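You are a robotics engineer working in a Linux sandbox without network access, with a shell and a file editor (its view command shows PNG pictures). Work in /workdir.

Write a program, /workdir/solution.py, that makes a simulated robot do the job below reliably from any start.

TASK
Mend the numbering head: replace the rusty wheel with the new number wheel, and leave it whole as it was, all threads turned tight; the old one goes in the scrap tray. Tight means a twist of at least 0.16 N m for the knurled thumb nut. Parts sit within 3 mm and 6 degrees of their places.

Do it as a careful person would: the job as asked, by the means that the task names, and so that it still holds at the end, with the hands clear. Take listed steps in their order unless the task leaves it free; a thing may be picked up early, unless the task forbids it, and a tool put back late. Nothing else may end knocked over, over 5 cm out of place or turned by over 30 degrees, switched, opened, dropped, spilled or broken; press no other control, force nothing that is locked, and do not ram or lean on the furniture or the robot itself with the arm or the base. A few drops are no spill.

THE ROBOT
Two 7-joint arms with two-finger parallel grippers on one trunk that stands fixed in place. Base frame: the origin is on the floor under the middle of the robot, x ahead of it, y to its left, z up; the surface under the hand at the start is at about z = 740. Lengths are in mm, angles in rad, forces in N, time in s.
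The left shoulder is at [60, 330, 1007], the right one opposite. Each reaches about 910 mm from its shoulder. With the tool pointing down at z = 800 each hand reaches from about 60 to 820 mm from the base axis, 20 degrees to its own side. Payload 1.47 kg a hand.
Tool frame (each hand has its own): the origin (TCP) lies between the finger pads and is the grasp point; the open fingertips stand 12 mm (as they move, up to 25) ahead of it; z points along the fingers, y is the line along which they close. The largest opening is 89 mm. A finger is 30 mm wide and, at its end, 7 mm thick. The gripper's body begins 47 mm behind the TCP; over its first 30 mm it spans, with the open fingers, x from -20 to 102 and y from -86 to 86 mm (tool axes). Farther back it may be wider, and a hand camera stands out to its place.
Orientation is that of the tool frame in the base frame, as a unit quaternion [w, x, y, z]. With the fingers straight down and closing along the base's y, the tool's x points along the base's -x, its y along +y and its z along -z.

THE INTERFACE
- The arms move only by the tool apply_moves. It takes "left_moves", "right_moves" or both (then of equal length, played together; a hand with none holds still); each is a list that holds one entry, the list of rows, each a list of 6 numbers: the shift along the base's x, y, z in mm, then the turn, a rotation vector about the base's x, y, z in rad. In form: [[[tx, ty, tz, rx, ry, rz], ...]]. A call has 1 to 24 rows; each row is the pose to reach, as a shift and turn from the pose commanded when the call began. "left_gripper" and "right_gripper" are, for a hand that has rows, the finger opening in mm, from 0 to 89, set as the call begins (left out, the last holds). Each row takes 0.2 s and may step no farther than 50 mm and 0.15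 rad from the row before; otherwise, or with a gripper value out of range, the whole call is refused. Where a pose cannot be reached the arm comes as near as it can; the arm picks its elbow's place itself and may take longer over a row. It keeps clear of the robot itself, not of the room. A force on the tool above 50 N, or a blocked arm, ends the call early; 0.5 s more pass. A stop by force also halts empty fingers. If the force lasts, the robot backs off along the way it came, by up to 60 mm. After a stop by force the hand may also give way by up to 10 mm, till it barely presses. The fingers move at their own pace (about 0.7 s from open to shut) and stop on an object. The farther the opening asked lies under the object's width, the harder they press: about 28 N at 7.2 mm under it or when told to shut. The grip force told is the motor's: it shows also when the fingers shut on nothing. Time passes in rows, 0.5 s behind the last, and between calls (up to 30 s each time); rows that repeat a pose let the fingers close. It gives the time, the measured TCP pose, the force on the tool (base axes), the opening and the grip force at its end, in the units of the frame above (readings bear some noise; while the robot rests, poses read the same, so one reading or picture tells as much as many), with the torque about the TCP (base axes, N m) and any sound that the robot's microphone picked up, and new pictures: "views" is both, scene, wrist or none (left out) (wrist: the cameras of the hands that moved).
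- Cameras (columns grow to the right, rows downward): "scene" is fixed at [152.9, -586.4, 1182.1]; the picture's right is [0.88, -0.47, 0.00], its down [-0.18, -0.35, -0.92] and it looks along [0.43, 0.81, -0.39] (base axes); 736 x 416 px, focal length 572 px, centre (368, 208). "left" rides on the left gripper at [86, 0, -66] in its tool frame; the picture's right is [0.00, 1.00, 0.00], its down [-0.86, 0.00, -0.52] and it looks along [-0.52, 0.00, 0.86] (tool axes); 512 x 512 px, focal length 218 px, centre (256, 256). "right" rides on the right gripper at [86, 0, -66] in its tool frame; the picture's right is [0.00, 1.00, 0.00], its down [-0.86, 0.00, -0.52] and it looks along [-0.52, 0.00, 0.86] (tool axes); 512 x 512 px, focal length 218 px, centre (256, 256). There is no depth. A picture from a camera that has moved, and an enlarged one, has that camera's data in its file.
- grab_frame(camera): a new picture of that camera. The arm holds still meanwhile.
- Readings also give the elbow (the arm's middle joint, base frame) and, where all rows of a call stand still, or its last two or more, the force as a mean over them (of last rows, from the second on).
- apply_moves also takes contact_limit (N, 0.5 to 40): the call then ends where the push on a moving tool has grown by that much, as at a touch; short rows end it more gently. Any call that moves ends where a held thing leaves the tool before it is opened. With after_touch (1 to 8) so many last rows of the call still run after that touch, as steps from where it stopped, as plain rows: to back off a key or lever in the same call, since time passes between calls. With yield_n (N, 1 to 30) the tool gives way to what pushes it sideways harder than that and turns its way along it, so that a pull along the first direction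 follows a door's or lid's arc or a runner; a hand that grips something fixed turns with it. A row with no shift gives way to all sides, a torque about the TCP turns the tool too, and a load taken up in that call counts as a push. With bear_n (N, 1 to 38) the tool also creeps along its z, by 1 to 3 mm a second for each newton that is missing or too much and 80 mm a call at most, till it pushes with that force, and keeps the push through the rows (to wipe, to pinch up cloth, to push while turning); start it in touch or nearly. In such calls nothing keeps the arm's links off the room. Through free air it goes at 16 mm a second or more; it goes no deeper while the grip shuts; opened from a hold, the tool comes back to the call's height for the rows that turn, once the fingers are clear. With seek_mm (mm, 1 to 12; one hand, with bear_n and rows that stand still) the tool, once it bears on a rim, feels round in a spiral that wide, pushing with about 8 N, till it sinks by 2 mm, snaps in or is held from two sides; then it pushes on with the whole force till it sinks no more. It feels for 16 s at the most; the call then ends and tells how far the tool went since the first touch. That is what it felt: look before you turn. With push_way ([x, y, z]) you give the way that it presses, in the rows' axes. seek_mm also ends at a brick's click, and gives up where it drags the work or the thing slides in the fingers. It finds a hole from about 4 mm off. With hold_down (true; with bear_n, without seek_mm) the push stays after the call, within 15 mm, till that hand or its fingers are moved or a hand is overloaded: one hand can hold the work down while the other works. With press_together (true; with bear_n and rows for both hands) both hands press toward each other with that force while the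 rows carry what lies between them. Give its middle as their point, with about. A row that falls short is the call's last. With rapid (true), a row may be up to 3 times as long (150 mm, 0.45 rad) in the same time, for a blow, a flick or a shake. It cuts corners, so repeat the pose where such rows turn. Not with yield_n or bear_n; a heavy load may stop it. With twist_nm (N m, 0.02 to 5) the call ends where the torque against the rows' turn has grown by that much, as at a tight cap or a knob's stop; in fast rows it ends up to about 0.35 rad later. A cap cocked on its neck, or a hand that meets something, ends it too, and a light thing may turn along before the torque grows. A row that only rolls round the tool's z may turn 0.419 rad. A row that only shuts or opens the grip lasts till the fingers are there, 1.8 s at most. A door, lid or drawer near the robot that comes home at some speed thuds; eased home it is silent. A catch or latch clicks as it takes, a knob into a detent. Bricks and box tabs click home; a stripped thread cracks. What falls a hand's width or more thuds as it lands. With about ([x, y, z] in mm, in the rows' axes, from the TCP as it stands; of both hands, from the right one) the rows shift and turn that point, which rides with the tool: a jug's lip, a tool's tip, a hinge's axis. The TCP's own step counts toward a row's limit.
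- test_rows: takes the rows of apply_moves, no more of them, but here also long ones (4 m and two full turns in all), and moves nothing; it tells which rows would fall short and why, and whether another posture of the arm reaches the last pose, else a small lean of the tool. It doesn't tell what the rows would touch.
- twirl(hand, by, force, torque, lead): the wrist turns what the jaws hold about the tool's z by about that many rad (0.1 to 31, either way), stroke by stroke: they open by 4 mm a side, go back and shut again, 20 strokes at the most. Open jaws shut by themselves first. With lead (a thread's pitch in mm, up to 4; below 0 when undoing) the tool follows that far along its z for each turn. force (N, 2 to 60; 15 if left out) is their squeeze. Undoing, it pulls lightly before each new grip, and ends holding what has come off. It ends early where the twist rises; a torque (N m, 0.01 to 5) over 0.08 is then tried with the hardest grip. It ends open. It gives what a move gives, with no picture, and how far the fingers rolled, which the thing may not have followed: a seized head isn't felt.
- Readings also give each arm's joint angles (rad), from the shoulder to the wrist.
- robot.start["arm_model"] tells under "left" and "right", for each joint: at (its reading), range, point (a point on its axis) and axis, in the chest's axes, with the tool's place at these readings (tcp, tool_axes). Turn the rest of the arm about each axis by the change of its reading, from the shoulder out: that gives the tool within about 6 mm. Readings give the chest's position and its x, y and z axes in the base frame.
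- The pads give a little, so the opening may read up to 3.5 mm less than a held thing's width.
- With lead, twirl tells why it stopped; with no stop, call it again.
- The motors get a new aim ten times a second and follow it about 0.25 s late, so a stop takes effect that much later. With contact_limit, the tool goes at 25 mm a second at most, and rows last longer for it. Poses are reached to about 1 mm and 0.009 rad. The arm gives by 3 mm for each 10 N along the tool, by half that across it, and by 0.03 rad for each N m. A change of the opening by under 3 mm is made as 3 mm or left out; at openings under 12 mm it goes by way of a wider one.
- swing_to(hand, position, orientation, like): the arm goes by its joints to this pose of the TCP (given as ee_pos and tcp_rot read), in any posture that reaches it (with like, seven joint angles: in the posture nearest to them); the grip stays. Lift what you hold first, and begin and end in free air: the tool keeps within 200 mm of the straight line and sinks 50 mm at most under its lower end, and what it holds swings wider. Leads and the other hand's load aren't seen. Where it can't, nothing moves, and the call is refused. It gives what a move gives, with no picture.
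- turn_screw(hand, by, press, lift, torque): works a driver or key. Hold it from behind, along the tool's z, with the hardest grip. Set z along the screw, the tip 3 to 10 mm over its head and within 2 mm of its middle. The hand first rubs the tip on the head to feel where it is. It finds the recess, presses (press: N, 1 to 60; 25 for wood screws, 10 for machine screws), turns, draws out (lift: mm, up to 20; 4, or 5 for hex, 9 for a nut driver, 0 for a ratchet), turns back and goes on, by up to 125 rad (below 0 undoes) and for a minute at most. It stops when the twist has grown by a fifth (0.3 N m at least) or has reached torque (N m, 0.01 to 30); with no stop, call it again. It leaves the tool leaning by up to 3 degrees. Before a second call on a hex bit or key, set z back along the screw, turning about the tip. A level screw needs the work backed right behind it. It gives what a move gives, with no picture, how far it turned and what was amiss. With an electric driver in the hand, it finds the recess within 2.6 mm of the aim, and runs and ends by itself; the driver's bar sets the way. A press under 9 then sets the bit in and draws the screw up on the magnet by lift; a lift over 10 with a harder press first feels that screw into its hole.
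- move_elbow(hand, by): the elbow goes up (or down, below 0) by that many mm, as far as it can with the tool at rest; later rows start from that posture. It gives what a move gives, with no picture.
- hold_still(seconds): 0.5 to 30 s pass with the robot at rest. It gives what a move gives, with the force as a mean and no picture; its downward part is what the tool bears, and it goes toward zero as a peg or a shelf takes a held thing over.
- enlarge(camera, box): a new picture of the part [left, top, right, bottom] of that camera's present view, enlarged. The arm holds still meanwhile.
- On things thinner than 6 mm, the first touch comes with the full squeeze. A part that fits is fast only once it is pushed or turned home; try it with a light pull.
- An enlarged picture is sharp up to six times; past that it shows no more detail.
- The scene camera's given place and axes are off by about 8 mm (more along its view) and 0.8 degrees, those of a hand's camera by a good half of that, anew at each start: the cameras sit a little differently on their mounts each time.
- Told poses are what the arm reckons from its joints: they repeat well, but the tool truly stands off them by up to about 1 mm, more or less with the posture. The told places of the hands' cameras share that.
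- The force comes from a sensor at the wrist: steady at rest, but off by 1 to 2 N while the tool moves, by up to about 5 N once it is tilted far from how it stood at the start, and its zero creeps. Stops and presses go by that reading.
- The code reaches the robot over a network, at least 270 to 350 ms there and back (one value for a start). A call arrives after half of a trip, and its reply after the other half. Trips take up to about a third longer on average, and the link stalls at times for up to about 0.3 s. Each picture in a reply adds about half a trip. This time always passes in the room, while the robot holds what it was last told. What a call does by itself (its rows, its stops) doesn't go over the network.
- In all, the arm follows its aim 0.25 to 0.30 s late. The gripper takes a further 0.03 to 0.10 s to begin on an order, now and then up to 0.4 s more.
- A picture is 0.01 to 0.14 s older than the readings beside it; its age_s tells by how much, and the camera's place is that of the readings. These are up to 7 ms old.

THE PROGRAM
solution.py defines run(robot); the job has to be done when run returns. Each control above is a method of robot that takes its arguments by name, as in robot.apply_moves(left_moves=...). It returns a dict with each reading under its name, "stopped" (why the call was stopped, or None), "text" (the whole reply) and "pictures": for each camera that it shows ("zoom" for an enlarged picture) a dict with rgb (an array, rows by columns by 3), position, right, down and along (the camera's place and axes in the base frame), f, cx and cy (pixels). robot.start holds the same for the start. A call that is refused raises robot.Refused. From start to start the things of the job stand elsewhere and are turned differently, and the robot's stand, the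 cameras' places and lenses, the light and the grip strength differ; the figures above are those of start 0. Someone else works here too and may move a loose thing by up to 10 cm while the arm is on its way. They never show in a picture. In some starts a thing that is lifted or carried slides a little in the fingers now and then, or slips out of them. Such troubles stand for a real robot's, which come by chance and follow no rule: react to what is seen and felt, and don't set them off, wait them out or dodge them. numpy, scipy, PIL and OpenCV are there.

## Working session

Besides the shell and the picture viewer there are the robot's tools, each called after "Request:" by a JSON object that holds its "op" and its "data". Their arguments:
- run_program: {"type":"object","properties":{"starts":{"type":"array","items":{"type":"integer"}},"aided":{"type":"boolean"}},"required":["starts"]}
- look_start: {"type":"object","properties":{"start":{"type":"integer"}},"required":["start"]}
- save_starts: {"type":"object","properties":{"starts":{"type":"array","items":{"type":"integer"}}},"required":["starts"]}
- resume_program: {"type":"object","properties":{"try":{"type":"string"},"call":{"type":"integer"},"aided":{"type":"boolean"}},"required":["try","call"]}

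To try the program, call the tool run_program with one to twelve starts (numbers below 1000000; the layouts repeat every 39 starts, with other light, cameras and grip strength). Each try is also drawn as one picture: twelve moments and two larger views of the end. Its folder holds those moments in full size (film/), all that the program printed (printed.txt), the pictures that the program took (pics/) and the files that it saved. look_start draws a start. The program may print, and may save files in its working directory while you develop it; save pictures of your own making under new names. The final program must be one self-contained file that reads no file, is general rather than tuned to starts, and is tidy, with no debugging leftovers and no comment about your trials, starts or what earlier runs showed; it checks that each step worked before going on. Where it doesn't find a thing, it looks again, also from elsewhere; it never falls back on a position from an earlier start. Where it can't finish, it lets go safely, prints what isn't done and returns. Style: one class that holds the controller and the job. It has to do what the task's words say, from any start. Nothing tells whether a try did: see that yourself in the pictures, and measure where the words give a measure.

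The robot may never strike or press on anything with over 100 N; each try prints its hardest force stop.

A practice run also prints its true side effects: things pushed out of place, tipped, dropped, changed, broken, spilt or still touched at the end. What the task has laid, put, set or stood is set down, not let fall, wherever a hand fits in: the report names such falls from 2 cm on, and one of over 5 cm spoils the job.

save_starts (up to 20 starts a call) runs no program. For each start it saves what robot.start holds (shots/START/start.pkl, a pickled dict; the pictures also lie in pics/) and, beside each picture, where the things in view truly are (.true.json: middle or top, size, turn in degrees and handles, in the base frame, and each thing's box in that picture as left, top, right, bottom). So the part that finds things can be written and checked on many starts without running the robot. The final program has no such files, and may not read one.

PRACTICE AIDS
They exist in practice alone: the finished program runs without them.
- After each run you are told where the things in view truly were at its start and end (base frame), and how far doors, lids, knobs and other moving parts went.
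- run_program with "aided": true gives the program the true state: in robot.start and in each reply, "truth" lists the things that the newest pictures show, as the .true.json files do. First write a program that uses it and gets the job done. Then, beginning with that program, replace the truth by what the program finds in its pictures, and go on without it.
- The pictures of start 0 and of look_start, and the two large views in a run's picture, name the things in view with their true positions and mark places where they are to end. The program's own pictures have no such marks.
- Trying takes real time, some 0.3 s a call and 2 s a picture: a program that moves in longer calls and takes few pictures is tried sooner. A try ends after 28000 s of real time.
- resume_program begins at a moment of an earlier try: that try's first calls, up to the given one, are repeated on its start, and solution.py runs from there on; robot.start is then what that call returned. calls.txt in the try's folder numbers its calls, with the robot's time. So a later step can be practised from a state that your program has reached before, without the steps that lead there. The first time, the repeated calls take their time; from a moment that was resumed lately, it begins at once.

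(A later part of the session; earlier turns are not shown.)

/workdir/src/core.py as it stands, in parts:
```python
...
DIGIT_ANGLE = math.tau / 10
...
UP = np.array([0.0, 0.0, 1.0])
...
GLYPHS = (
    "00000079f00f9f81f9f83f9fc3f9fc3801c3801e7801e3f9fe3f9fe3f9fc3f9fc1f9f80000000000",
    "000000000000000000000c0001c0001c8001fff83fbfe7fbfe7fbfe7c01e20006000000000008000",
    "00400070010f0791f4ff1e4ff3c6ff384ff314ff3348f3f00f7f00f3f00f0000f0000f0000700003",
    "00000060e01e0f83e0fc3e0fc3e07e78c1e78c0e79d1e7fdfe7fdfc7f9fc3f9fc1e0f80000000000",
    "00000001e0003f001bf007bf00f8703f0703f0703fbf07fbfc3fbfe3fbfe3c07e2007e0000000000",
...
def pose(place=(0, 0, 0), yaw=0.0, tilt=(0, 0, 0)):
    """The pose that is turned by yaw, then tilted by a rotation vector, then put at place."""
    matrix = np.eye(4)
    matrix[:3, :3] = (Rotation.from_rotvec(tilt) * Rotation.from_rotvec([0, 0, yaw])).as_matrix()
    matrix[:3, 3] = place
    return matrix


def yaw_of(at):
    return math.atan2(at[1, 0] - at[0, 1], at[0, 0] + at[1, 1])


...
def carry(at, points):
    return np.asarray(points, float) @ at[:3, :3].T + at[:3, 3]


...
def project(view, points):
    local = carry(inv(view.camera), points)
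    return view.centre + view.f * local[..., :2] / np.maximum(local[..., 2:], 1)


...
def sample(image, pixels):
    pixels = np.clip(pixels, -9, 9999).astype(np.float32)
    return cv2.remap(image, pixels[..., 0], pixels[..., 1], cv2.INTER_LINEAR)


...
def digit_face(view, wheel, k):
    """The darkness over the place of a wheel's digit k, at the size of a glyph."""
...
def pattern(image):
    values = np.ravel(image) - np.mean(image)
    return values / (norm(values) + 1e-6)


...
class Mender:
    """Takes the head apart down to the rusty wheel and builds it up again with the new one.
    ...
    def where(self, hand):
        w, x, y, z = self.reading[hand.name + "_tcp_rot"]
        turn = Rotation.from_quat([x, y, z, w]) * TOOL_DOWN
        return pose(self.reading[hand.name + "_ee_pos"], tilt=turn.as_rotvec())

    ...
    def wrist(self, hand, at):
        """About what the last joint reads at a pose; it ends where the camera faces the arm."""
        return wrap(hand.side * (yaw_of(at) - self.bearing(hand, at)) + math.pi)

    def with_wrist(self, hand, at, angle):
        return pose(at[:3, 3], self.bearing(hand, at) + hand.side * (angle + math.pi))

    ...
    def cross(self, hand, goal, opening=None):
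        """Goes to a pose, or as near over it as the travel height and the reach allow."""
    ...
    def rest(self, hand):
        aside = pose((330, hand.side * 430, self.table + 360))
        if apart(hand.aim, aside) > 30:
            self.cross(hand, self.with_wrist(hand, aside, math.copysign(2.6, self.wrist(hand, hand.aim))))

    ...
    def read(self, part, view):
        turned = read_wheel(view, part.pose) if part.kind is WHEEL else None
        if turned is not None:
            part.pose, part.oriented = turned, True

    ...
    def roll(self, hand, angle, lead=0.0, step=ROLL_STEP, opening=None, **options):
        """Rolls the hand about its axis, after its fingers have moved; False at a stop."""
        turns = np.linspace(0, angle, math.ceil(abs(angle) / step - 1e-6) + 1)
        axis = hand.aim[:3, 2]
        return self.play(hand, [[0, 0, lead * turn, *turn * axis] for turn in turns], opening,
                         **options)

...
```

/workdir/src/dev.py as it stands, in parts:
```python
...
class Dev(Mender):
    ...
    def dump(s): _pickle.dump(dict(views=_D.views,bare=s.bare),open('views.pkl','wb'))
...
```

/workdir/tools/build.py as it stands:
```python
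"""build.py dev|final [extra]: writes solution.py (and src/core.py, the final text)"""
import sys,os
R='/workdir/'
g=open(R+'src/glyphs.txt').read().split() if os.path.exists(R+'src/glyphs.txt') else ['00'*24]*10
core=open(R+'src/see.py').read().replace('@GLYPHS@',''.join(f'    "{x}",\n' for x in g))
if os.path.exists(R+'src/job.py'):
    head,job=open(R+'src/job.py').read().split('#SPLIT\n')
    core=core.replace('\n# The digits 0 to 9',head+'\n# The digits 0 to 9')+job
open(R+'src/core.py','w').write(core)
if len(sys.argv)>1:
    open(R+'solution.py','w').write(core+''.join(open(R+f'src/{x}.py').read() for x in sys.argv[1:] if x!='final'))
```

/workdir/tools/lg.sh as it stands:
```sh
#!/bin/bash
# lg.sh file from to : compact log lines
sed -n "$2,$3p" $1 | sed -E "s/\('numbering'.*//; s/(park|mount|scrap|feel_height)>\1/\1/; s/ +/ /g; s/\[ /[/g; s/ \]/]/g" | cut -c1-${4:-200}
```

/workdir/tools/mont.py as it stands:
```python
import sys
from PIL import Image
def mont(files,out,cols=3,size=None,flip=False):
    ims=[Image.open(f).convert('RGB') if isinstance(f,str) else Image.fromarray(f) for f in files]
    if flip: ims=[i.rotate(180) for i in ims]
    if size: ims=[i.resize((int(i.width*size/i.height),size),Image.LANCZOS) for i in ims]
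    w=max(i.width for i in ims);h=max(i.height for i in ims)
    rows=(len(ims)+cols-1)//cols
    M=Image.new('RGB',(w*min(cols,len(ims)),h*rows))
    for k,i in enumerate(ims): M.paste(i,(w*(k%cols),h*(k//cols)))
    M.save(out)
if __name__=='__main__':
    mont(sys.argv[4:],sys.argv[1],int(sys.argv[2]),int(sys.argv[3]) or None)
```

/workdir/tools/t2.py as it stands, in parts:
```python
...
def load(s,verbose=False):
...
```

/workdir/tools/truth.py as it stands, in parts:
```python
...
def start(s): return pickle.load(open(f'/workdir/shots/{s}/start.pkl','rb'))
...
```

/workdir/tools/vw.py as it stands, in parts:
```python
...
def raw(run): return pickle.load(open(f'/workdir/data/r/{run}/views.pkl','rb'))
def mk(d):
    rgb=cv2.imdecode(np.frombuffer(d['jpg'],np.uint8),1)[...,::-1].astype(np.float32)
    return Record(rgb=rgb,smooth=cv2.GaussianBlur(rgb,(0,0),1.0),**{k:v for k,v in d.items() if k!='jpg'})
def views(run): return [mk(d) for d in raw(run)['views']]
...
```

Request:
{"op": "resume_program", "data": {"try": "012_start10", "call": 145}}

```text
start 10: the program ran to its end; ended at 264 s after 6 calls; force stops 0; side effects: nh wheel3 is still touched; picture: runs/013_start10/film.png
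truly, at the start (base frame, mm): numbering head stand middle [604.0, -83.0, 796.0], turned -70.0 degrees; number wheel middle [597.0, -85.0, 778.0], turned -70.0 degrees; number wheel middle [597.0, -85.0, 790.0], turned -70.0 degrees; number wheel middle [597.0, -85.0, 802.0], turned -70.0 degrees; new number wheel middle [664.0, -209.0, 746.0], turned 61.0 degrees; number wheel middle [597.0, -85.0, 826.0], turned -70.0 degrees; end plate middle [611.0, -80.0, 836.0], turned -70.0 degrees; knurled thumb nut middle [597.0, -85.0, 849.0], turned -70.0 degrees; rusty wheel middle [597.0, -85.0, 814.0], turned -70.0 degrees; scrap top [626.0, 183.0, 744.0], turned -87.0 degrees; scrap tray middle [626.0, 183.0, 751.0], turned -87.0 degrees
truly, at the end (base frame, mm): numbering head stand middle [604.0, -83.0, 796.0], turned -70.0 degrees; number wheel middle [596.0, -85.0, 778.0], turned -70.0 degrees; number wheel middle [596.0, -85.0, 790.0], turned -70.0 degrees; number wheel middle [596.0, -85.0, 802.0], turned -70.0 degrees; new number wheel middle [473.0, 103.0, 886.0], turned 85.0 degrees; number wheel middle [457.0, -13.0, 746.0], turned -73.0 degrees; end plate middle [545.0, 57.0, 744.0], turned -64.0 degrees; knurled thumb nut middle [448.0, -104.0, 748.0], turned -10.0 degrees; rusty wheel middle [628.0, 183.0, 750.0], turned -73.0 degrees; scrap top [626.0, 183.0, 744.0], turned -87.0 degrees; scrap tray middle [626.0, 183.0, 751.0], turned -87.0 degrees
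start [663.6, -207.8, 904.4] [2.604, -0.885, -2.004, 1.417, -0.803, 1.347, -2.323] [291.0, -412.0, 1176.1] 3.51 times; it has an f, cx and cy of its own
left [330.9, 429.7, 1098.9] [0.113, -0.674, -0.304, 2.213, -0.19, 1.583, -2.37] [-81.1, 362.1, 1266.9]
right hand would fall short: row 9, 10 (row 9: joint 1 at its end (1 is at the shoulder); short by 23.0 mm and 0.035 rad; another posture of the arm reaches the last pose)
go [472.0, 103.0, 903.7] [3.06, -1.155, -1.62, 1.496, -1.147, 1.552, -1.979] [332.0, -299.9, 1123.1] right hand out of reach, approached as far as the arm can: row 9 (row 9: joint 1 at its end (1 is at the shoulder); short by 23.0 mm and 0.035 rad) right joints allow a turn about the tool's z of: [4.887, -1.047]
elbow 60 [473.0, 102.6, 904.4] [3.058, -1.152, -1.62, 1.496, -1.145, 1.548, -1.977] [331.9, -299.9, 1124.0] right hand out of reach, approached as far as the arm can: row 1
elbow -60 [473.0, 102.8, 904.6] [3.06, -1.223, -1.548, 1.489, -1.223, 1.613, -1.957] [339.0, -300.1, 1108.0] right hand out of reach, approached as far as the arm can: row 1
elbow -60 [473.0, 102.7, 904.4] [3.06, -1.223, -1.548, 1.489, -1.222, 1.613, -1.957] [338.1, -300.0, 1108.1] right hand out of reach, approached as far as the arm can: row 1
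it found no way there; nothing moved
```

```bash
cd /workdir; cat > src/exp1.py <<'E'


def run(robot):
    import pickle
    m=Mender(robot); L=open('log.txt','w'); D=[]
    h=m.hands[1]; m.rest(m.hands[0])
    def show(s):
        r=m.reading; at=m.where(h); e=np.array(r['right_elbow'])-h.shoulder; w=at[:3,3]+247*UP-h.shoulder; w[:2]-=76*w[:2]/norm(w[:2]); w/=norm(w)
        side=np.cross(w,UP); side/=norm(side); up=np.cross(side,w)
        print(s,at[:3,3].round(),'r%.0f'%norm(at[:2,3]-h.shoulder[:2]),'w%.1f'%m.wrist(h,at),np.round(r['right_joint angles'],2).tolist(),'sw%.0f'%math.degrees(math.atan2(e@side,e@up)),'SHORT' if 'out of reach' in r['text'] else '',r['clock'],file=L); D.append((s,at,r['right_joint angles']))
    show('start')
    for like in ([0.25,0.2,0,1.6,0,1.4,-2.8],[-1.0,0.6,1.3,1.6,-0.5,1.4,-2.6]):
        try: m.reading=robot.swing_to(hand='right',position=[520,-210,1080],orientation=[0,0,1,0],like=like); h.aim=m.where(h)
        except robot.Refused as e: print(e)
        show('swing'); rng=np.random.default_rng(int(robot.start['right_ee_pos'][0]))
        for k in range(14):
            r=rng.uniform(350,480) if k%2 else rng.uniform(560,680); b=rng.uniform(-.3,.9 if r>500 else .6)
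            at=m.with_wrist(h,pose((60+r*math.cos(b),-330+r*math.sin(b),910)),rng.uniform(-2.7,2.7))
            try: m.cross(h,at)
            except RuntimeError: pass
            show('go')
    pickle.dump(D,open('d.pkl','wb'))
E
python3 tools/build.py exp1
```

```text
(no output)
```

Request:
{"op": "run_program", "data": {"starts": [0,3], "aided": true}}

```text
start 0: the program ran to its end; ended at 91 s after 31 calls; force stops 0; side effects: none; picture: runs/014_start0/film.png
truly, at the start (base frame, mm): numbering head stand middle [483.0, 87.0, 796.0], turned -43.0 degrees; number wheel middle [478.0, 81.0, 778.0], turned -43.0 degrees; number wheel middle [478.0, 81.0, 790.0], turned -43.0 degrees; number wheel middle [478.0, 81.0, 802.0], turned -43.0 degrees; new number wheel middle [629.0, -140.0, 746.0], turned 157.0 degrees; number wheel middle [478.0, 81.0, 826.0], turned -43.0 degrees; end plate middle [488.0, 92.0, 836.0], turned -43.0 degrees; knurled thumb nut middle [478.0, 81.0, 849.0], turned -43.0 degrees; rusty wheel middle [478.0, 81.0, 814.0], turned -43.0 degrees; scrap top [618.0, 239.0, 744.0], turned -81.0 degrees; scrap tray middle [618.0, 239.0, 751.0], turned -81.0 degrees
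truly, at the end (base frame, mm): numbering head stand middle [483.0, 87.0, 796.0], turned -43.0 degrees; number wheel middle [478.0, 81.0, 778.0], turned -43.0 degrees; number wheel middle [478.0, 81.0, 790.0], turned -43.0 degrees; number wheel middle [478.0, 81.0, 802.0], turned -43.0 degrees; new number wheel middle [629.0, -140.0, 746.0], turned 157.0 degrees; number wheel middle [478.0, 81.0, 826.0], turned -43.0 degrees; end plate middle [488.0, 92.0, 836.0], turned -43.0 degrees; knurled thumb nut middle [478.0, 81.0, 849.0], turned -43.0 degrees; rusty wheel middle [478.0, 81.0, 814.0], turned -43.0 degrees; scrap top [618.0, 239.0, 744.0], turned -81.0 degrees

start 3: the program ran to its end; ended at 127 s after 35 calls; force stops 0; side effects: none; picture: runs/014_start3/film.png
truly, at the start (base frame, mm): numbering head stand middle [574.0, -139.0, 796.0], turned -124.0 degrees; number wheel middle [567.0, -135.0, 778.0], turned -124.0 degrees; number wheel middle [567.0, -135.0, 790.0], turned -124.0 degrees; number wheel middle [567.0, -135.0, 802.0], turned -124.0 degrees; new number wheel middle [618.0, -388.0, 746.0], turned -147.0 degrees; number wheel middle [567.0, -135.0, 826.0], turned -124.0 degrees; end plate middle [580.0, -143.0, 836.0], turned -124.0 degrees; knurled thumb nut middle [567.0, -135.0, 849.0], turned -124.0 degrees; rusty wheel middle [567.0, -135.0, 814.0], turned -124.0 degrees; scrap top [635.0, 99.0, 744.0], turned -76.0 degrees; scrap tray middle [635.0, 99.0, 751.0], turned -76.0 degrees
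truly, at the end (base frame, mm): numbering head stand middle [574.0, -139.0, 796.0], turned -124.0 degrees; number wheel middle [567.0, -135.0, 778.0], turned -124.0 degrees; number wheel middle [567.0, -135.0, 790.0], turned -124.0 degrees; number wheel middle [567.0, -135.0, 802.0], turned -124.0 degrees; new number wheel middle [618.0, -388.0, 746.0], turned -147.0 degrees; number wheel middle [567.0, -135.0, 826.0], turned -124.0 degrees; end plate middle [580.0, -143.0, 836.0], turned -124.0 degrees; knurled thumb nut middle [567.0, -135.0, 849.0], turned -124.0 degrees; rusty wheel middle [567.0, -135.0, 814.0], turned -124.0 degrees; scrap top [635.0, 99.0, 744.0], turned -76.0 degrees
```

```bash
cd /workdir; cat runs/014_start0/log.txt runs/014_start3/log.txt | sed -E 's/ +/ /g; s/,//g; s/\. / /g'
```

```text
start [ 433 -163 1040.] r409 w-2.7 [1.15 -0.3 -0.64 2.08 -0.18 1.32 -2.56] sw13 2.1
swing [ 520 -210 1080.] r475 w-2.9 [0.4 -0.01 -0.15 1.73 -0.0 1.42 -2.88] sw0 4.1
go [612 -83 910.] r604 w-1.4 [0.48 0.5 -0.08 1.53 0.04 1.11 -1.4] sw-2 7.2
go [ 473 -142 910.] r454 w-2.6 [0.36 0.01 0.06 2.2 0.0 0.92 -2.56] sw-0 9.9
go [ 620 -126 910.] r596 w-0.4 [0.5 0.48 -0.18 1.57 0.09 1.11 -0.48] sw-6 14.0
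go [ 512 -433 910.] r463 w0.9 [0.34 0.06 -0.56 2.15 0.04 0.94 0.91] sw-2 17.7
go [ 633 -314 911.] r573 w1.7 [0.47 0.45 -0.53 1.68 0.25 1.09 1.53] sw-14 19.4
go [ 526 -360 910.] r466 w0.5 [0.39 0.06 -0.46 2.15 0.03 0.94 0.47] sw-2 22.0
go [ 700 -123 909.] r673 w2.4 [0.56 0.85 -0.47 1.03 0.35 1.34 2.22] sw-23 25.1
go [ 458 -228 910.] r410 w2.0 [0.8 -0.15 -0.54 2.35 -0.09 0.92 2.04] sw5 27.3
go [ 660 -514 910.] r627 w-0.1 [0.09 0.66 -0.55 1.37 0.34 1.21 -0.26] sw-21 30.4
go [ 439 -403 910.] r386 w-1.4 [0.25 -0.23 -0.43 2.44 -0.12 0.91 -1.34] sw6 33.6
go [650 -43 910.] r656 w-0.7 [0.56 0.72 -0.18 1.18 0.12 1.25 -0.71] sw-8 36.3
go [ 497 -289 910.] r438 w0.8 [0.61 -0.04 -0.51 2.26 -0.02 0.92 0.82] sw1 40.0
go [ 734 -368 910.] r675 w-0.7 [0.13 0.83 -0.34 1.02 0.26 1.32 -0.82] sw-17 42.9
go [ 453 -167 910.] r426 w-1.6 [0.47 -0.08 -0.07 2.3 -0.01 0.92 -1.56] sw0 45.9
swing [ 520 -210 1080.] r475 w-2.9 [-1.23 0.34 1.71 1.72 -0.34 1.48 -2.62] sw26 49.0
go [613 -84 910.] r605 w-1.4 [-0.19 0.67 0.84 1.49 -0.52 1.22 -1.07] sw31 52.0
go [ 473 -142 910.] r454 w-2.6 [-1.06 0.35 1.56 2.18 -0.43 1.0 -2.23] sw22 54.7
go [ 620 -126 910.] r596 w-0.4 [-0.18 0.57 0.68 1.55 -0.38 1.15 -0.19] sw23 58.9
go [ 512 -433 910.] r463 w0.9 [-0.57 0.04 0.35 2.17 -0.02 0.93 0.94] sw1 62.5
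go [ 633 -314 910.] r573 w1.7 [-0.31 0.42 0.4 1.68 -0.19 1.08 1.8] sw11 64.3
go [ 525 -361 909.] r466 w0.5 [-0.56 0.06 0.5 2.15 -0.03 0.93 0.52] sw2 66.7
go [ 700 -122 910.] r673 w2.4 [0.13 0.82 0.33 1.04 -0.24 1.31 2.48] sw16 70.2
go [ 457 -230 910.] r410 w2.0 [-0.19 -0.14 0.43 2.35 0.07 0.91 1.91] sw-4 72.3
go [ 659 -515 910.] r627 w-0.1 [-0.48 0.6 0.25 1.39 -0.15 1.17 0.02] sw9 75.4
go [ 439 -403 909.] r386 w-1.4 [-0.64 -0.23 0.44 2.44 0.12 0.92 -1.52] sw-6 78.5
go [650 -43 910.] r657 w-0.7 [0.09 0.8 0.6 1.16 -0.43 1.31 -0.44] sw27 81.2
go [ 496 -289 910.] r438 w0.8 [-0.26 -0.04 0.35 2.26 0.02 0.92 0.8] sw-1 84.8
go [ 735 -367 910.] r676 w-0.7 [-0.28 0.85 0.42 1.01 -0.32 1.34 -0.56] sw21 87.7
go [ 453 -167 910.] r425 w-1.6 [-0.45 -0.11 0.83 2.3 0.11 0.92 -1.66] sw-5 90.8
start [ 435 -368 1091.] r377 w3.0 [-1.04 -0.5 0.72 2.02 0.32 1.51 2.73] sw-27 3.3
swing [ 520 -210 1080.] r476 w-2.9 [0.12 -0.01 0.13 1.73 0.0 1.43 -2.88] sw-0 10.6
go [575 -47 911.] r588 w-2.1 [0.34 0.45 0.2 1.61 -0.1 1.09 -2.08] sw6 13.4
go [ 456 -450 910.] r414 w-1.6 [-0.1 -0.12 -0.19 2.34 -0.03 0.91 -1.6] sw1 17.0
go [ 634 -207 910.] r587 w1.2 [0.28 0.44 -0.08 1.62 0.03 1.09 1.21] sw-2 22.4
go [ 427 -420 910.] r378 w1.7 [0.07 -0.24 -0.3 2.46 -0.09 0.92 1.76] sw4 25.4
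go [581 -12 910.] r611 w-2.7 [0.43 0.52 0.15 1.5 -0.09 1.12 -2.61] sw5 35.4
go [ 386 -197 910.] r352 w-1.1 [0.4 -0.33 -0.02 2.55 -0.0 0.92 -1.06] sw0 38.8
go [442 89 910.] r568 w2.4 [0.65 0.38 0.21 1.72 -0.09 1.05 2.49] sw5 45.0
go [ 403 -403 910.] r351 w1.6 [0.08 -0.35 -0.28 2.55 -0.11 0.93 1.71] sw6 48.1
go [ 598 -167 909.] r562 w0.9 [0.39 0.36 -0.11 1.75 0.04 1.04 0.86] sw-2 50.9
go [ 516 -368 910.] r458 w-1.2 [0.04 0.02 -0.13 2.18 0.01 0.93 -1.21] sw-0 54.4
go [ 710 -153 911.] r674 w1.0 [0.37 0.8 -0.19 1.04 0.14 1.3 0.94] sw-9 58.1
go [ 474 -412 910.] r422 w1.1 [0.25 -0.1 -0.44 2.31 -0.04 0.92 1.12] sw3 60.7
go [ 709 -348 910.] r650 w2.7 [0.28 0.74 -0.49 1.23 0.34 1.25 2.51] sw-21 63.9
go [ 492 -371 910.] r434 w1.9 [0.43 -0.06 -0.52 2.27 -0.03 0.92 1.95] sw2 65.7
swing [ 520 -210 1080.] r476 w-2.9 [-1.22 0.35 1.71 1.71 -0.34 1.48 -2.62] sw26 71.9
go [575 -47 910.] r588 w-2.1 [-0.24 0.67 0.98 1.59 -0.58 1.21 -1.78] sw35 74.0
go [ 455 -451 910.] r413 w-1.6 [-1.22 -0.18 0.9 2.34 0.18 0.93 -1.76] sw-9 77.2
go [ 634 -207 910.] r588 w1.2 [-0.36 0.56 0.73 1.6 -0.4 1.14 1.48] sw23 81.4
go [ 426 -421 910.] r378 w1.7 [-0.83 -0.28 0.57 2.46 0.19 0.93 1.54] sw-9 83.7
go [582 -12 910.] r612 w-2.7 [-0.1 0.73 0.92 1.46 -0.59 1.25 -2.33] sw36 92.9
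go [ 386 -196 910.] r353 w-1.1 [-0.52 -0.5 0.86 2.52 0.44 1.0 -1.42] sw-23 96.5
go [442 89 910.] r567 w2.4 [-1.32 -1.0 1.67 1.65 1.0 1.44 1.84] sw-63 102.8
go [ 403 -402 910.] r351 w1.6 [-1.42 -0.76 1.09 2.5 0.73 1.17 1.02] sw-42 106.7
go [ 597 -169 911.] r561 w0.9 [-1.95 -0.67 1.99 1.71 0.66 1.21 0.48] sw-39 110.1
go [ 516 -369 910.] r458 w-1.2 [-1.98 -0.09 1.88 2.18 0.11 0.94 -1.27] sw-6 113.9
go [ 709 -154 910.] r673 w1.0 [-2.39 -1.02 2.1 1.01 0.83 1.48 0.68] sw-53 117.6
go [ 474 -412 910.] r422 w1.1 [-1.72 -0.61 1.38 2.26 0.67 1.12 0.57] sw-38 120.9
go [ 708 -348 910.] r649 w2.7 [-2.52 -1.08 1.86 1.18 1.0 1.52 2.25] sw-63 124.7
go [ 493 -371 909.] r435 w1.9 [-1.72 -0.76 1.42 2.21 0.81 1.22 1.31] sw-47 126.7
```

```bash
cd /workdir; cat tools/glyph.py; cat > tools/faces.py <<'E'
"""collects digit faces with true digits from aided runs -> data/allfaces.pkl"""
from vw import *
import glob
out=[]
for d in sorted(glob.glob('/workdir/data/r/*')):
    run=os.path.basename(d)
    if not os.path.exists(d+'/views.pkl'): continue
    for n,r in enumerate(raw(run)['views']):
        if 'read' not in r or not r['truth']: continue
        w=r['read'][0]; t=[t for t in r['truth'] if 'number wheel' in t['name'] and norm(np.array(t['centre'])-w[:3,3]-[0,0,6])<5]
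        if not t: continue
        k=round((math.radians(t[0]['yaw']+90)-yaw_of(w))/DIGIT_ANGLE); w=w@pose(yaw=k*DIGIT_ANGLE); v=mk(r)
        eye=carry(inv(w),v.camera[:3,3]); a=math.atan2(-eye[1],-eye[0])/DIGIT_ANGLE; f=math.floor(a)
        tag='held' if 'see_held' in r['stack'] else 'shaft' if 'on_shaft' in r['stack'] else 'table'
        out.append(dict(run=run,n=n,tag=tag,a=a,eye=eye,faces={j:digit_face(v,w,j) for j in range(f-1,f+3)},first=f,pose=w))
pickle.dump(out,open('/workdir/data/allfaces.pkl','wb')); print(len(out))
E
cd tools; python3 faces.py; python3 - <<'E'
from vw import *
F=pickle.load(open('/workdir/data/allfaces.pkl','rb'))
G=np.array([pattern(np.unpackbits(np.frombuffer(bytes.fromhex(g),np.uint8))) for g in GLYPHS])
from collections import defaultdict
S=defaultdict(list)
for f in F:
    v=sum(np.roll(G@pattern(f['faces'][k]),-k) for k in(f['first'],f['first']+1))/2
    S[f['tag'],f['first']%10].append((v[0],v[0]-v[1:].max()))
for k in sorted(S): a=np.array(S[k]); print(k,len(a),a.min(0),a.mean(0))
rows=[]
for d in range(10):
    seen=set(); ims=[G[d].reshape(16,20)]
    for tag in('table','held','shaft'):
        c=0
        for f in F:
            for k in(f['first'],f['first']+1):
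                if k%10==d and f['tag']==tag and (f['run'],tag) not in seen and c<5: seen.add((f['run'],tag)); ims.append(f['faces'][k]); c+=1
        ims+=[np.zeros((16,20))]*(5-c)
    rows.append(np.hstack([np.pad(255-255*(i-i.min())/(np.ptp(i)+1e-6),1,constant_values=128) for i in ims]))
cv2.imwrite('/workdir/view/a2.png',cv2.resize(np.vstack(rows).astype(np.uint8),None,fx=4,fy=4,interpolation=cv2.INTER_NEAREST))
E
cd ..; python3 tools/vw.py a1 012_4:37,38
```

```text
import sys,glob; sys.path[:0]=['tools','src']
from t3 import *
tests=[]
for s in (0,3,6,11,28):
    D,V,H=load(s)
    for i,e in enumerate(D):
        w=e['tag'].split()
        if w[0] in('table','held','far','on') and w[1] in('new','wheel'):
            t=tr(e,N[w[1]][1]); v=V(i)
            if t is None: continue
            T=best_fit(v,WHEEL,[t],(2,2,.02,.1))
            if T is not None: tests.append((s,w[0],v,T))

def side(v,T): eye=carry(inv(T),v.camera[:3,3]); return math.atan2(-eye[1],-eye[0])
S=[(t,side(v,T),[pattern(digit_face(v,T,k)) for k in range(10)]) for s,t,v,T in tests]
for f in glob.glob('data/faces*.pkl'): S+=pickle.load(open(f,'rb'))
G=[];ims=[];b=[]
for k in range(10):
    L=[(a,F[k]) for t,sd,F in S if t in('table','held') and (a:=abs(wrap(sd-k*DIGIT_ANGLE)))<1.05]
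    L=[f for a,f in L if a<.6] or [f for a,f in L]; m=np.mean(L,0).reshape(16,20); m=(m-m.min())/(m.max()-m.min()); g=m>.5; print(len(L),end=' ')
    G.append(g); up=lambda a:cv2.resize(np.uint8(255-a*255),None,fx=5,fy=5,interpolation=0); ims.append(up(m)); b.append(up(g))
mont([np.dstack([np.pad(i,3,constant_values=128)]*3) for i in ims+b],'view/a.png',10)
open('src/glyphs.txt','w').write('\n'.join(np.packbits(g).tobytes().hex() for g in G))
A=np.array([pattern(g) for g in G]); M={}
for t,sd,F in S:
    f=math.floor(sd/DIGIT_ANGLE); vo=sum(np.roll(A@F[k%10],-k) for k in (f,f+1))/2; M.setdefault(t,[]).append((vo[0],vo[0]-vo[1:].max()))
for t,m in M.items(): print(t,len(m),np.percentile(m,[0,10,50],axis=0).T.ravel())
213
('held', 0) 34 [0.84 0.22] [0.89 0.26]
('held', 1) 1 [0.73 0.27] [0.73 0.27]
('held', 2) 19 [ 0.65 -0.03] [ 0.68 -0.  ]
('held', 3) 1 [0.91 0.26] [0.91 0.26]
('held', 4) 1 [0.73 0.16] [0.73 0.16]
('held', 5) 3 [ 0.46 -0.27] [ 0.47 -0.27]
('held', 6) 2 [0.73 0.12] [0.73 0.12]
('held', 7) 1 [0.9  0.33] [0.9  0.33]
('held', 8) 24 [0.83 0.  ] [0.84 0.01]
('held', 9) 33 [0.58 0.03] [0.89 0.17]
('shaft', 0) 16 [0.38 0.11] [0.6 0.2]
('shaft', 9) 21 [0.36 0.11] [0.63 0.14]
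('table', 0) 9 [0.88 0.25] [0.9  0.28]
('table', 1) 2 [0.7  0.21] [0.72 0.26]
('table', 2) 12 [ 0.66 -0.04] [ 0.67 -0.02]
('table', 3) 1 [0.94 0.31] [0.94 0.31]
('table', 4) 2 [0.68 0.13] [0.7  0.15]
('table', 5) 1 [ 0.48 -0.25] [ 0.48 -0.25]
('table', 6) 1 [0.74 0.17] [0.74 0.17]
('table', 7) 3 [0.88 0.34] [0.92 0.35]
('table', 8) 12 [0.84 0.  ] [0.84 0.01]
('table', 9) 14 [0.77 0.12] [0.91 0.16]
```

View /workdir/view/a2.png

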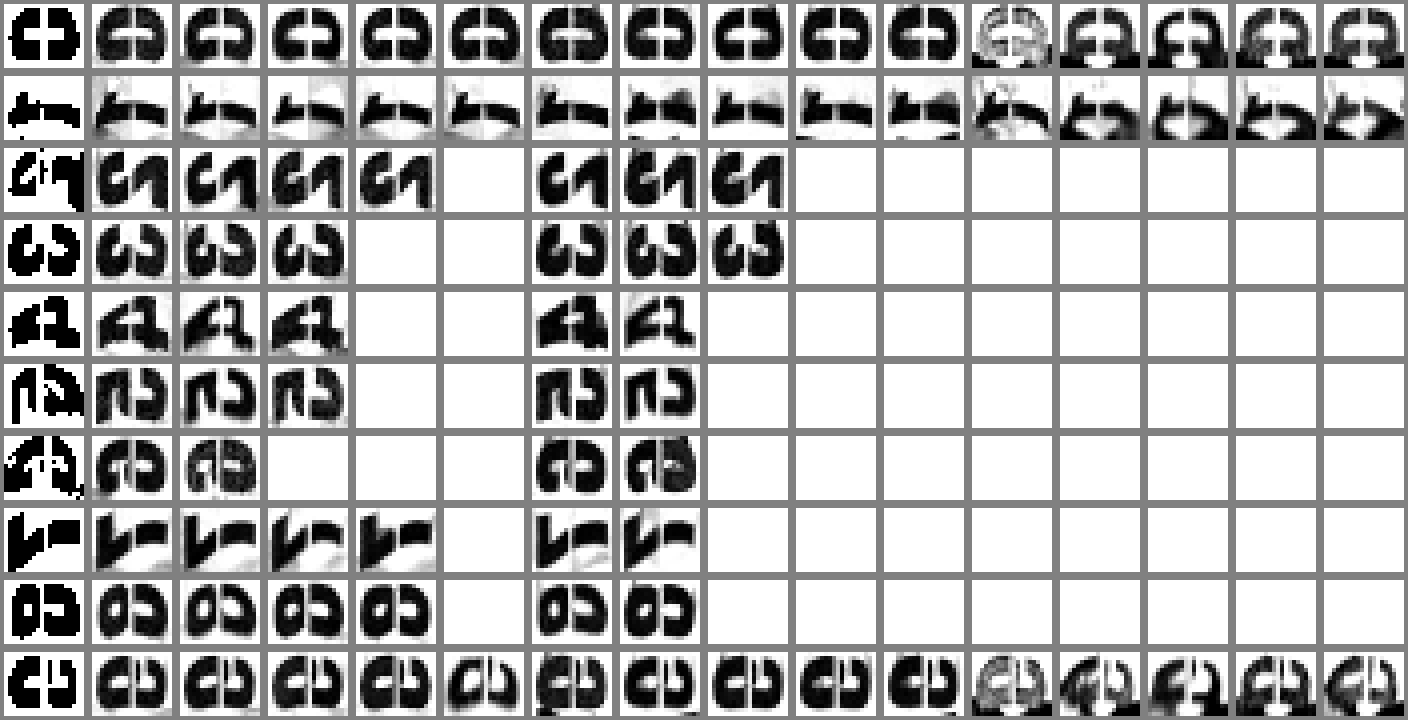

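View /workdir/view/a1.png

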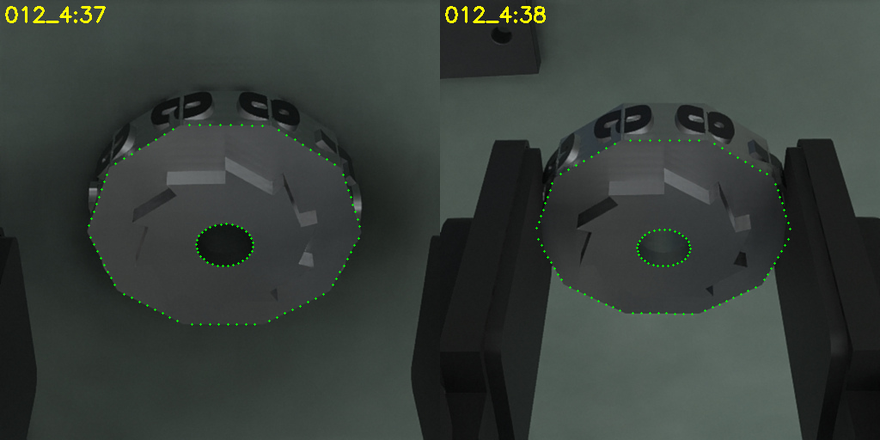

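```bash
cd /workdir/tools; cat > glyph2.py <<'E'
from vw import *
from collections import defaultdict
F=pickle.load(open('/workdir/data/allfaces.pkl','rb'))
def glyphs(skip=None):
    G=[]
    for d in range(10):
        by=defaultdict(list)
        for f in F:
            for k in(f['first'],f['first']+1):
                if k%10==d and f['tag']!='shaft' and f['run']!=skip and abs(k-f['a'])<.75: by[f['run'],f['tag']].append(pattern(f['faces'][k]))
        m=np.mean([np.mean(v,0) for v in by.values()],0); lo,hi=np.percentile(m,[5,95]); G.append(m>(lo+hi)/2)
    return np.array(G)
if len(sys.argv)>1: open('/workdir/src/glyphs.txt','w').write('\n'.join(np.packbits(g).tobytes().hex() for g in glyphs()))
GG={r:np.array([pattern(g) for g in glyphs(r)]) for r in {f['run'] for f in F}}
S=defaultdict(list)
for f in F:
    G=GG[f['run']]; sc=np.array([np.roll(G@pattern(f['faces'][k]),-k) for k in sorted(f['faces'])]); o=[]
    for w in([0,1,1,0],[.5,1,1,.5],[1,1,1,1]):
        v=np.array(w)@sc/sum(w); o+=[v[0],v[0]-v[1:].max()]
    S[f['tag'],f['first']%10].append(o)
for k in sorted(S): a=np.array(S[k]); print(k,len(a),a.min(0))
E
python3 glyph2.py write
```

```text
('held', 0) 34 [0.86 0.18 0.67 0.13 0.55 0.11]
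('held', 1) 1 [0.9  0.41 0.67 0.27 0.55 0.19]
('held', 2) 19 [0.89 0.21 0.68 0.19 0.57 0.17]
('held', 3) 1 [0.84 0.19 0.61 0.11 0.5  0.07]
('held', 4) 1 [0.84 0.21 0.66 0.17 0.57 0.13]
('held', 5) 3 [0.81 0.07 0.61 0.08 0.51 0.07]
('held', 6) 2 [0.83 0.21 0.67 0.17 0.59 0.15]
('held', 7) 1 [0.89 0.24 0.69 0.17 0.59 0.13]
('held', 8) 24 [ 0.81 -0.02  0.67  0.1   0.59  0.16]
('held', 9) 33 [ 0.57  0.01  0.42 -0.    0.34 -0.01]
('shaft', 0) 16 [0.37 0.12 0.25 0.1  0.2  0.08]
('shaft', 9) 21 [ 0.34  0.05  0.28 -0.    0.25 -0.03]
('table', 0) 9 [0.89 0.31 0.74 0.22 0.65 0.16]
('table', 1) 2 [0.87 0.4  0.74 0.29 0.67 0.22]
('table', 2) 12 [0.89 0.19 0.79 0.25 0.73 0.27]
('table', 3) 1 [0.85 0.23 0.73 0.2  0.66 0.17]
('table', 4) 2 [0.82 0.24 0.64 0.19 0.55 0.14]
('table', 5) 1 [0.84 0.11 0.79 0.2  0.77 0.24]
('table', 6) 1 [0.83 0.25 0.75 0.19 0.7  0.17]
('table', 7) 3 [0.87 0.23 0.67 0.16 0.57 0.12]
('table', 8) 12 [ 0.82 -0.01  0.76  0.14  0.73  0.21]
('table', 9) 14 [0.79 0.1  0.58 0.12 0.47 0.09]
```

```bash
cd /workdir/tools; cat > /tmp/g3.py <<'E'
import sys; sys.path.insert(0,'/workdir/tools')
from vw import *
from collections import defaultdict
F=pickle.load(open('/workdir/data/allfaces.pkl','rb')); seen=set(); FF=[]; R={}
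for f in F:
    key=f['run'],f['tag'],f['first']%10
    if key in seen: continue
    seen.add(key); R.setdefault(f['run'],None)
    if R[f['run']] is None: R[f['run']]=raw(f['run'])['views']
    f['v']=mk(R[f['run']][f['n']]); FF.append(f)
def face(view,wheel,k,R0,mix,z0=0.9,z1=8.1):
    t,z=np.meshgrid(np.linspace(-.255,.255,60),np.linspace(z1,z0,48)); r=R0*(1-mix+mix*math.cos(DIGIT_ANGLE/2)/np.cos(DIGIT_ANGLE/2-abs(t))); a=t+k*DIGIT_ANGLE
    f=sample(view.rgb,project(view,carry(wheel,np.dstack([-r*np.cos(a),-r*np.sin(a),z])))).mean(2); f=np.clip(f,*np.percentile(f,[10,60]))
    return pattern(-cv2.resize(f,(20,16),interpolation=cv2.INTER_AREA))
for R0,mix,z0,z1 in [(21.4,0,.9,8.1),(21,0,.9,8.1),(21.8,0,.9,8.1),(21.8,1,.9,8.1),(22.1,1,.9,8.1),(22.4,1,.9,8.1),(22.1,1,1.4,7.6),(22.4,1,1.4,8.1),(22.1,1,1.8,7.2)]:
    P=[{k:face(f['v'],f['pose'],k,R0,mix,z0,z1) for k in f['faces']} for f in FF]; G=[]
    for d in range(10):
        m=np.mean([p[k] for f,p in zip(FF,P) for k in(f['first'],f['first']+1) if k%10==d and f['tag']!='shaft'],0); lo,hi=np.percentile(m,[5,95]); G.append(pattern(m>(lo+hi)/2))
    G=np.array(G); S=defaultdict(list)
    for f,p in zip(FF,P):
        sc=np.array([np.roll(G@p[k],-k) for k in sorted(p)]); w=np.cos((np.array(sorted(p))-f['a'])*DIGIT_ANGLE)**2; v=w@sc/w.sum(); S[f['tag']].append((v[0],v[0]-v[1:].max()))
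    print(R0,mix,z0,z1,*[f"{t} {np.percentile(S[t],[0,10,50],axis=0).T.ravel()}" for t in sorted(S)])
print([(f['run'],f['n'],np.round(s,2)) for f,s in zip([f for f in FF if f['tag']=='held'],S['held']) if s[1]<.1])
E
python3 /tmp/g3.py
```

```text
21.4 0 0.9 8.1 held [0.64 0.7  0.73 0.04 0.11 0.2 ] shaft [0.26 0.31 0.48 0.   0.08 0.15] table [0.62 0.74 0.81 0.12 0.19 0.24]
21 0 0.9 8.1 held [0.57 0.63 0.69 0.02 0.1  0.19] shaft [ 0.47  0.55  0.6  -0.01  0.04  0.09] table [0.36 0.63 0.76 0.03 0.12 0.2 ]
21.8 0 0.9 8.1 held [ 0.48  0.63  0.7  -0.03  0.09  0.17] shaft [-0.18 -0.1   0.12 -0.05  0.01  0.07] table [ 0.56  0.66  0.73 -0.    0.12  0.16]
21.8 1 0.9 8.1 held [ 0.54  0.59  0.67 -0.02  0.11  0.21] shaft [0.38 0.51 0.57 0.   0.05 0.11] table [0.46 0.61 0.72 0.   0.14 0.2 ]
22.1 1 0.9 8.1 held [0.57 0.63 0.68 0.03 0.12 0.19] shaft [0.16 0.21 0.38 0.01 0.02 0.05] table [0.49 0.65 0.75 0.01 0.14 0.19]
22.4 1 0.9 8.1 held [ 0.49  0.66  0.7  -0.03  0.1   0.19] shaft [-0.22 -0.09  0.15 -0.06 -0.02  0.02] table [ 0.45  0.66  0.75 -0.04  0.13  0.16]
22.1 1 1.4 7.6 held [ 0.54  0.61  0.69 -0.    0.13  0.21] shaft [ 0.32  0.39  0.47 -0.    0.01  0.05] table [ 0.48  0.64  0.74 -0.    0.14  0.19]
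22.4 1 1.4 8.1 held [ 0.47  0.66  0.71 -0.03  0.11  0.2 ] shaft [-0.08  0.05  0.28 -0.05 -0.02  0.01] table [ 0.44  0.65  0.74 -0.04  0.14  0.17]
22.1 1 1.8 7.2 held [ 0.5   0.58  0.66 -0.    0.14  0.22] shaft [0.42 0.49 0.55 0.01 0.02 0.07] table [0.49 0.63 0.73 0.01 0.14 0.2 ]
[('012_19', 34, array([0.6 , 0.09])), ('012_20', 34, array([0.5 , 0.02])), ('012_4', 38, array([ 0.53, -0.  ]))]
```

```bash
cd /workdir/tools; python3 - <<'E'
src=open('/tmp/g3.py').read().split('for R0,mix,z0,z1 in')[0]; exec(src)
G=np.array([pattern(np.unpackbits(np.frombuffer(bytes.fromhex(g),np.uint8))) for g in open('/workdir/src/glyphs.txt').read().split()])
for radii in ([21.4],[21,21.4,21.8],np.arange(20.8,21.9,.2),np.arange(20.6,22.1,.2)):
  for pw in (2,1):
    S=defaultdict(list)
    for f in FF:
        ks=sorted(f['faces']); sc=np.array([np.roll(np.max([G@face(f['v'],f['pose'],k,r,0) for r in radii],0),-k) for k in ks]); w=np.cos((np.array(ks)-f['a'])*DIGIT_ANGLE)**pw; v=w@sc/w.sum(); S[f['tag']].append((v[0],v[0]-v[1:].max()))
    print(len(radii),pw,*[f"{t} {np.percentile(S[t],[0,10,50],axis=0).T.ravel()}" for t in sorted(S)])
print([(f['run'],f['n'],f['first'],np.round(s,2)) for f,s in zip([f for f in FF if f['tag']=='held'],S['held']) if s[1]<.13])
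E
```

```text
1 2 held [0.64 0.7  0.74 0.05 0.11 0.2 ] shaft [0.26 0.31 0.47 0.01 0.08 0.15] table [0.61 0.74 0.81 0.12 0.19 0.24]
1 1 held [0.58 0.63 0.67 0.03 0.11 0.18] shaft [ 0.23  0.29  0.44 -0.01  0.08  0.15] table [0.55 0.68 0.77 0.11 0.19 0.23]
3 2 held [0.64 0.7  0.74 0.04 0.1  0.19] shaft [0.29 0.37 0.48 0.   0.07 0.13] table [0.61 0.74 0.81 0.08 0.17 0.22]
3 1 held [0.58 0.63 0.67 0.02 0.08 0.17] shaft [ 0.26  0.33  0.45 -0.02  0.06  0.12] table [0.55 0.68 0.77 0.07 0.16 0.2 ]
6 2 held [0.64 0.7  0.74 0.04 0.1  0.19] shaft [ 0.33  0.46  0.52 -0.    0.07  0.13] table [0.65 0.74 0.81 0.1  0.17 0.2 ]
6 1 held [0.58 0.63 0.67 0.02 0.08 0.17] shaft [ 0.29  0.43  0.49 -0.02  0.05  0.12] table [0.6  0.68 0.77 0.1  0.16 0.2 ]
8 2 held [0.64 0.7  0.74 0.04 0.1  0.19] shaft [ 0.33  0.46  0.52 -0.    0.06  0.13] table [0.65 0.74 0.81 0.1  0.17 0.2 ]
8 1 held [0.58 0.63 0.67 0.02 0.08 0.16] shaft [ 0.29  0.43  0.49 -0.02  0.05  0.11] table [0.6  0.68 0.77 0.1  0.16 0.19]
[('009_11', 21, -1, array([0.6 , 0.06])), ('009_3', 27, -1, array([0.66, 0.09])), ('012_0', 43, -1, array([0.67, 0.1 ])), ('012_10', 40, -5, array([0.63, 0.1 ])), ('012_16', 38, -1, array([0.66, 0.1 ])), ('012_17', 21, -1, array([0.66, 0.1 ])), ('012_19', 34, 3, array([0.62, 0.09])), ('012_19', 38, -1, array([0.67, 0.1 ])), ('012_20', 34, -1, array([0.58, 0.02])), ('012_23', 21, -1, array([0.65, 0.08])), ('012_37', 42, -1, array([0.64, 0.08])), ('012_4', 21, -1, array([0.67, 0.09])), ('012_4', 38, -2, array([0.68, 0.12])), ('012_7', 39, -1, array([0.7, 0.1]))]
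```

```bash
cd /workdir/data/r; n=$(grep -n "left the tool" 012_23/log.txt | head -1 | cut -d: -f1); ../../tools/lg.sh 012_23/log.txt $((n-3)) $((n+6)) 170; for s in 0 7 16 17 19 20 23 37; do echo -n "$s: "; grep -E "tighten|torque grew" 012_$s/log.txt | sed -E 's/.* y(-?[0-9.]+) t.* M(-?[0-9.]+) o([0-9.]+) j[-0-9.]+ +(-?[0-9.]*).*/\2@\4/' | paste -sd' '; done; for s in 0 7 16 17 19 20 23 37; do echo -n "$s: "; grep -E "slide_on" 012_$s/log.txt | sed -E 's/.*slide_on>?(wob)?[a-z_>]* \[[-0-9.]+ [-0-9.]+ ([0-9.]+) .*/\1\2/' | paste -sd' '; done
```

```text
223 405s r pick_up>grip>lower [508.0 47.5 769.3 y-17.8 t-0.1,-0.1] aim[-0.1 0.2 0.] F[0. 0. -0.3] M0.02 o43.2 j-2.30 
224 407s r pick_up>grip>wait [507.8 47.5 769.3 y-17.8 t-0.1,-0.1] aim[0.1 0.2 0.] F[0.1 0.1 -0.2] M0.02 o28.5 j-2.30 
 !! the thumb nut slipped from the fingers
225 408s r pick_up>rise [507.8 47.4 849.2 y-17.8 t-0.2,-0.1] aim[0. 0. 0.] F[-0.1 0.2 -0.3] M0.03 o0.0 j-2.27 in row 4 (right hand): the held thing left the tool; the com
== SETBACK the thumb nut slipped from the fingers
== TAKE thumb nut real 748
226 410s r pick_up>cross>rise [507.7 47.1 905.2 y-17.8 t-0.1,-0.1] aim[0.1 0.3 0.1] F[0.1 0.1 -0.3] M0.02 o0.0 j-2.24 
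227 411s r pick_up>cross [507.6 47.3 904.8 y-17.8 t-0.1,-0.1] aim[0.1 0. 0.5] F[0. 0.1 -0.1] M0.02 o70.0 j-2.24 
228 LOOK p62 r pick_up>search>sight
229 LOOK p63 r pick_up>search>sight>look_at ('knurled t', [508.0, 49.0, 748.0], -34.0, 0)
0: -0.13@ -0.01@-79.0 -0.01@-79.0 -0.01@-79.0 0.13@-81.0 0.15@-83.0 0.16@-85.0 0.21@-87.0 0.2@-89.0 0.23@-90.0 0.27@-93.0 -0.01@-93.0
7: -0.14@ 0.0@-66.0 0.01@-66.0 0.0@-65.0 0.15@-67.0 0.19@-69.0 0.19@-71.0 0.23@-73.0 0.25@-75.0 0.28@-76.0 0.0@-76.0
16: -0.15@ -0.01@-55.0 -0.01@-55.0 -0.01@-55.0 0.14@-57.0 0.16@-59.0 0.2@-60.0 0.18@-62.0 0.2@-64.0 0.22@-66.0 0.26@-67.0 -0.01@-67.0
17: -0.15@ -0.01@6.0 0.0@6.0 0.0@6.0 0.14@5.0 0.15@3.0 0.19@1.0 0.2@-1.0 0.22@-2.0 0.27@-5.0 0.0@-5.0
19: -0.13@ 0.01@-55.0 0.01@-55.0 0.01@-55.0 0.14@-56.0 0.13@-58.0 0.17@-60.0 0.18@-62.0 0.22@-64.0 0.26@-66.0 0.28@-68.0 0.01@-68.0
20: -0.13@ -0.01@-61.0 -0.01@-61.0 -0.01@-61.0 0.13@-62.0 0.14@-64.0 0.17@-66.0 0.19@-68.0 0.22@-70.0 0.22@-72.0 0.21@-74.0 0.26@-76.0 -0.02@-76.0
23: -0.12@ 0.02@10.0 0.02@10.0 0.02@10.0 0.19@8.0 0.21@7.0 0.21@5.0 0.24@3.0 0.25@0.0 0.27@-1.0 0.26@-3.0 0.28@-5.0 0.02@-5.0
37: -0.11@ 0.02@-14.0 0.02@-14.0 0.02@-14.0 0.15@-15.0 0.15@-18.0 0.16@-20.0 0.22@-22.0 0.23@-24.0 0.23@-26.0 0.21@-27.0 0.28@-29.0 0.01@-29.0
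0: 868.2 wob867.0 835.4 865.2 wob863.4 844.5 856.7 876.8
7: 838.9 846.7 859.1 877.7
16: 874.9 wob874.1 865.5 wob863.9 832.8 874.8 wob873.4 865.3 wob863.0 856.2 wob854.4 844.6 865.6 wob863.9 856.9 876.8
17: 865.8 wob864.1 833.6 875.0 wob874.5 866.7 wob864.6 846.1 857.1 877.5
19: 865.6 wob864.0 833.2 868.8 wob867.4 848.2 856.8 876.6
20: 865.9 wob863.6 833.3 845.3 857.4 876.4
23: 876.2 wob874.6 866.0 wob863.8 856.6 wob854.6 833.1 845.1 857.5 877.5
37: 838.2 865.9 wob864.3 845.1 876.0 wob875.1 865.7 wob863.8 857.1 877.0
```

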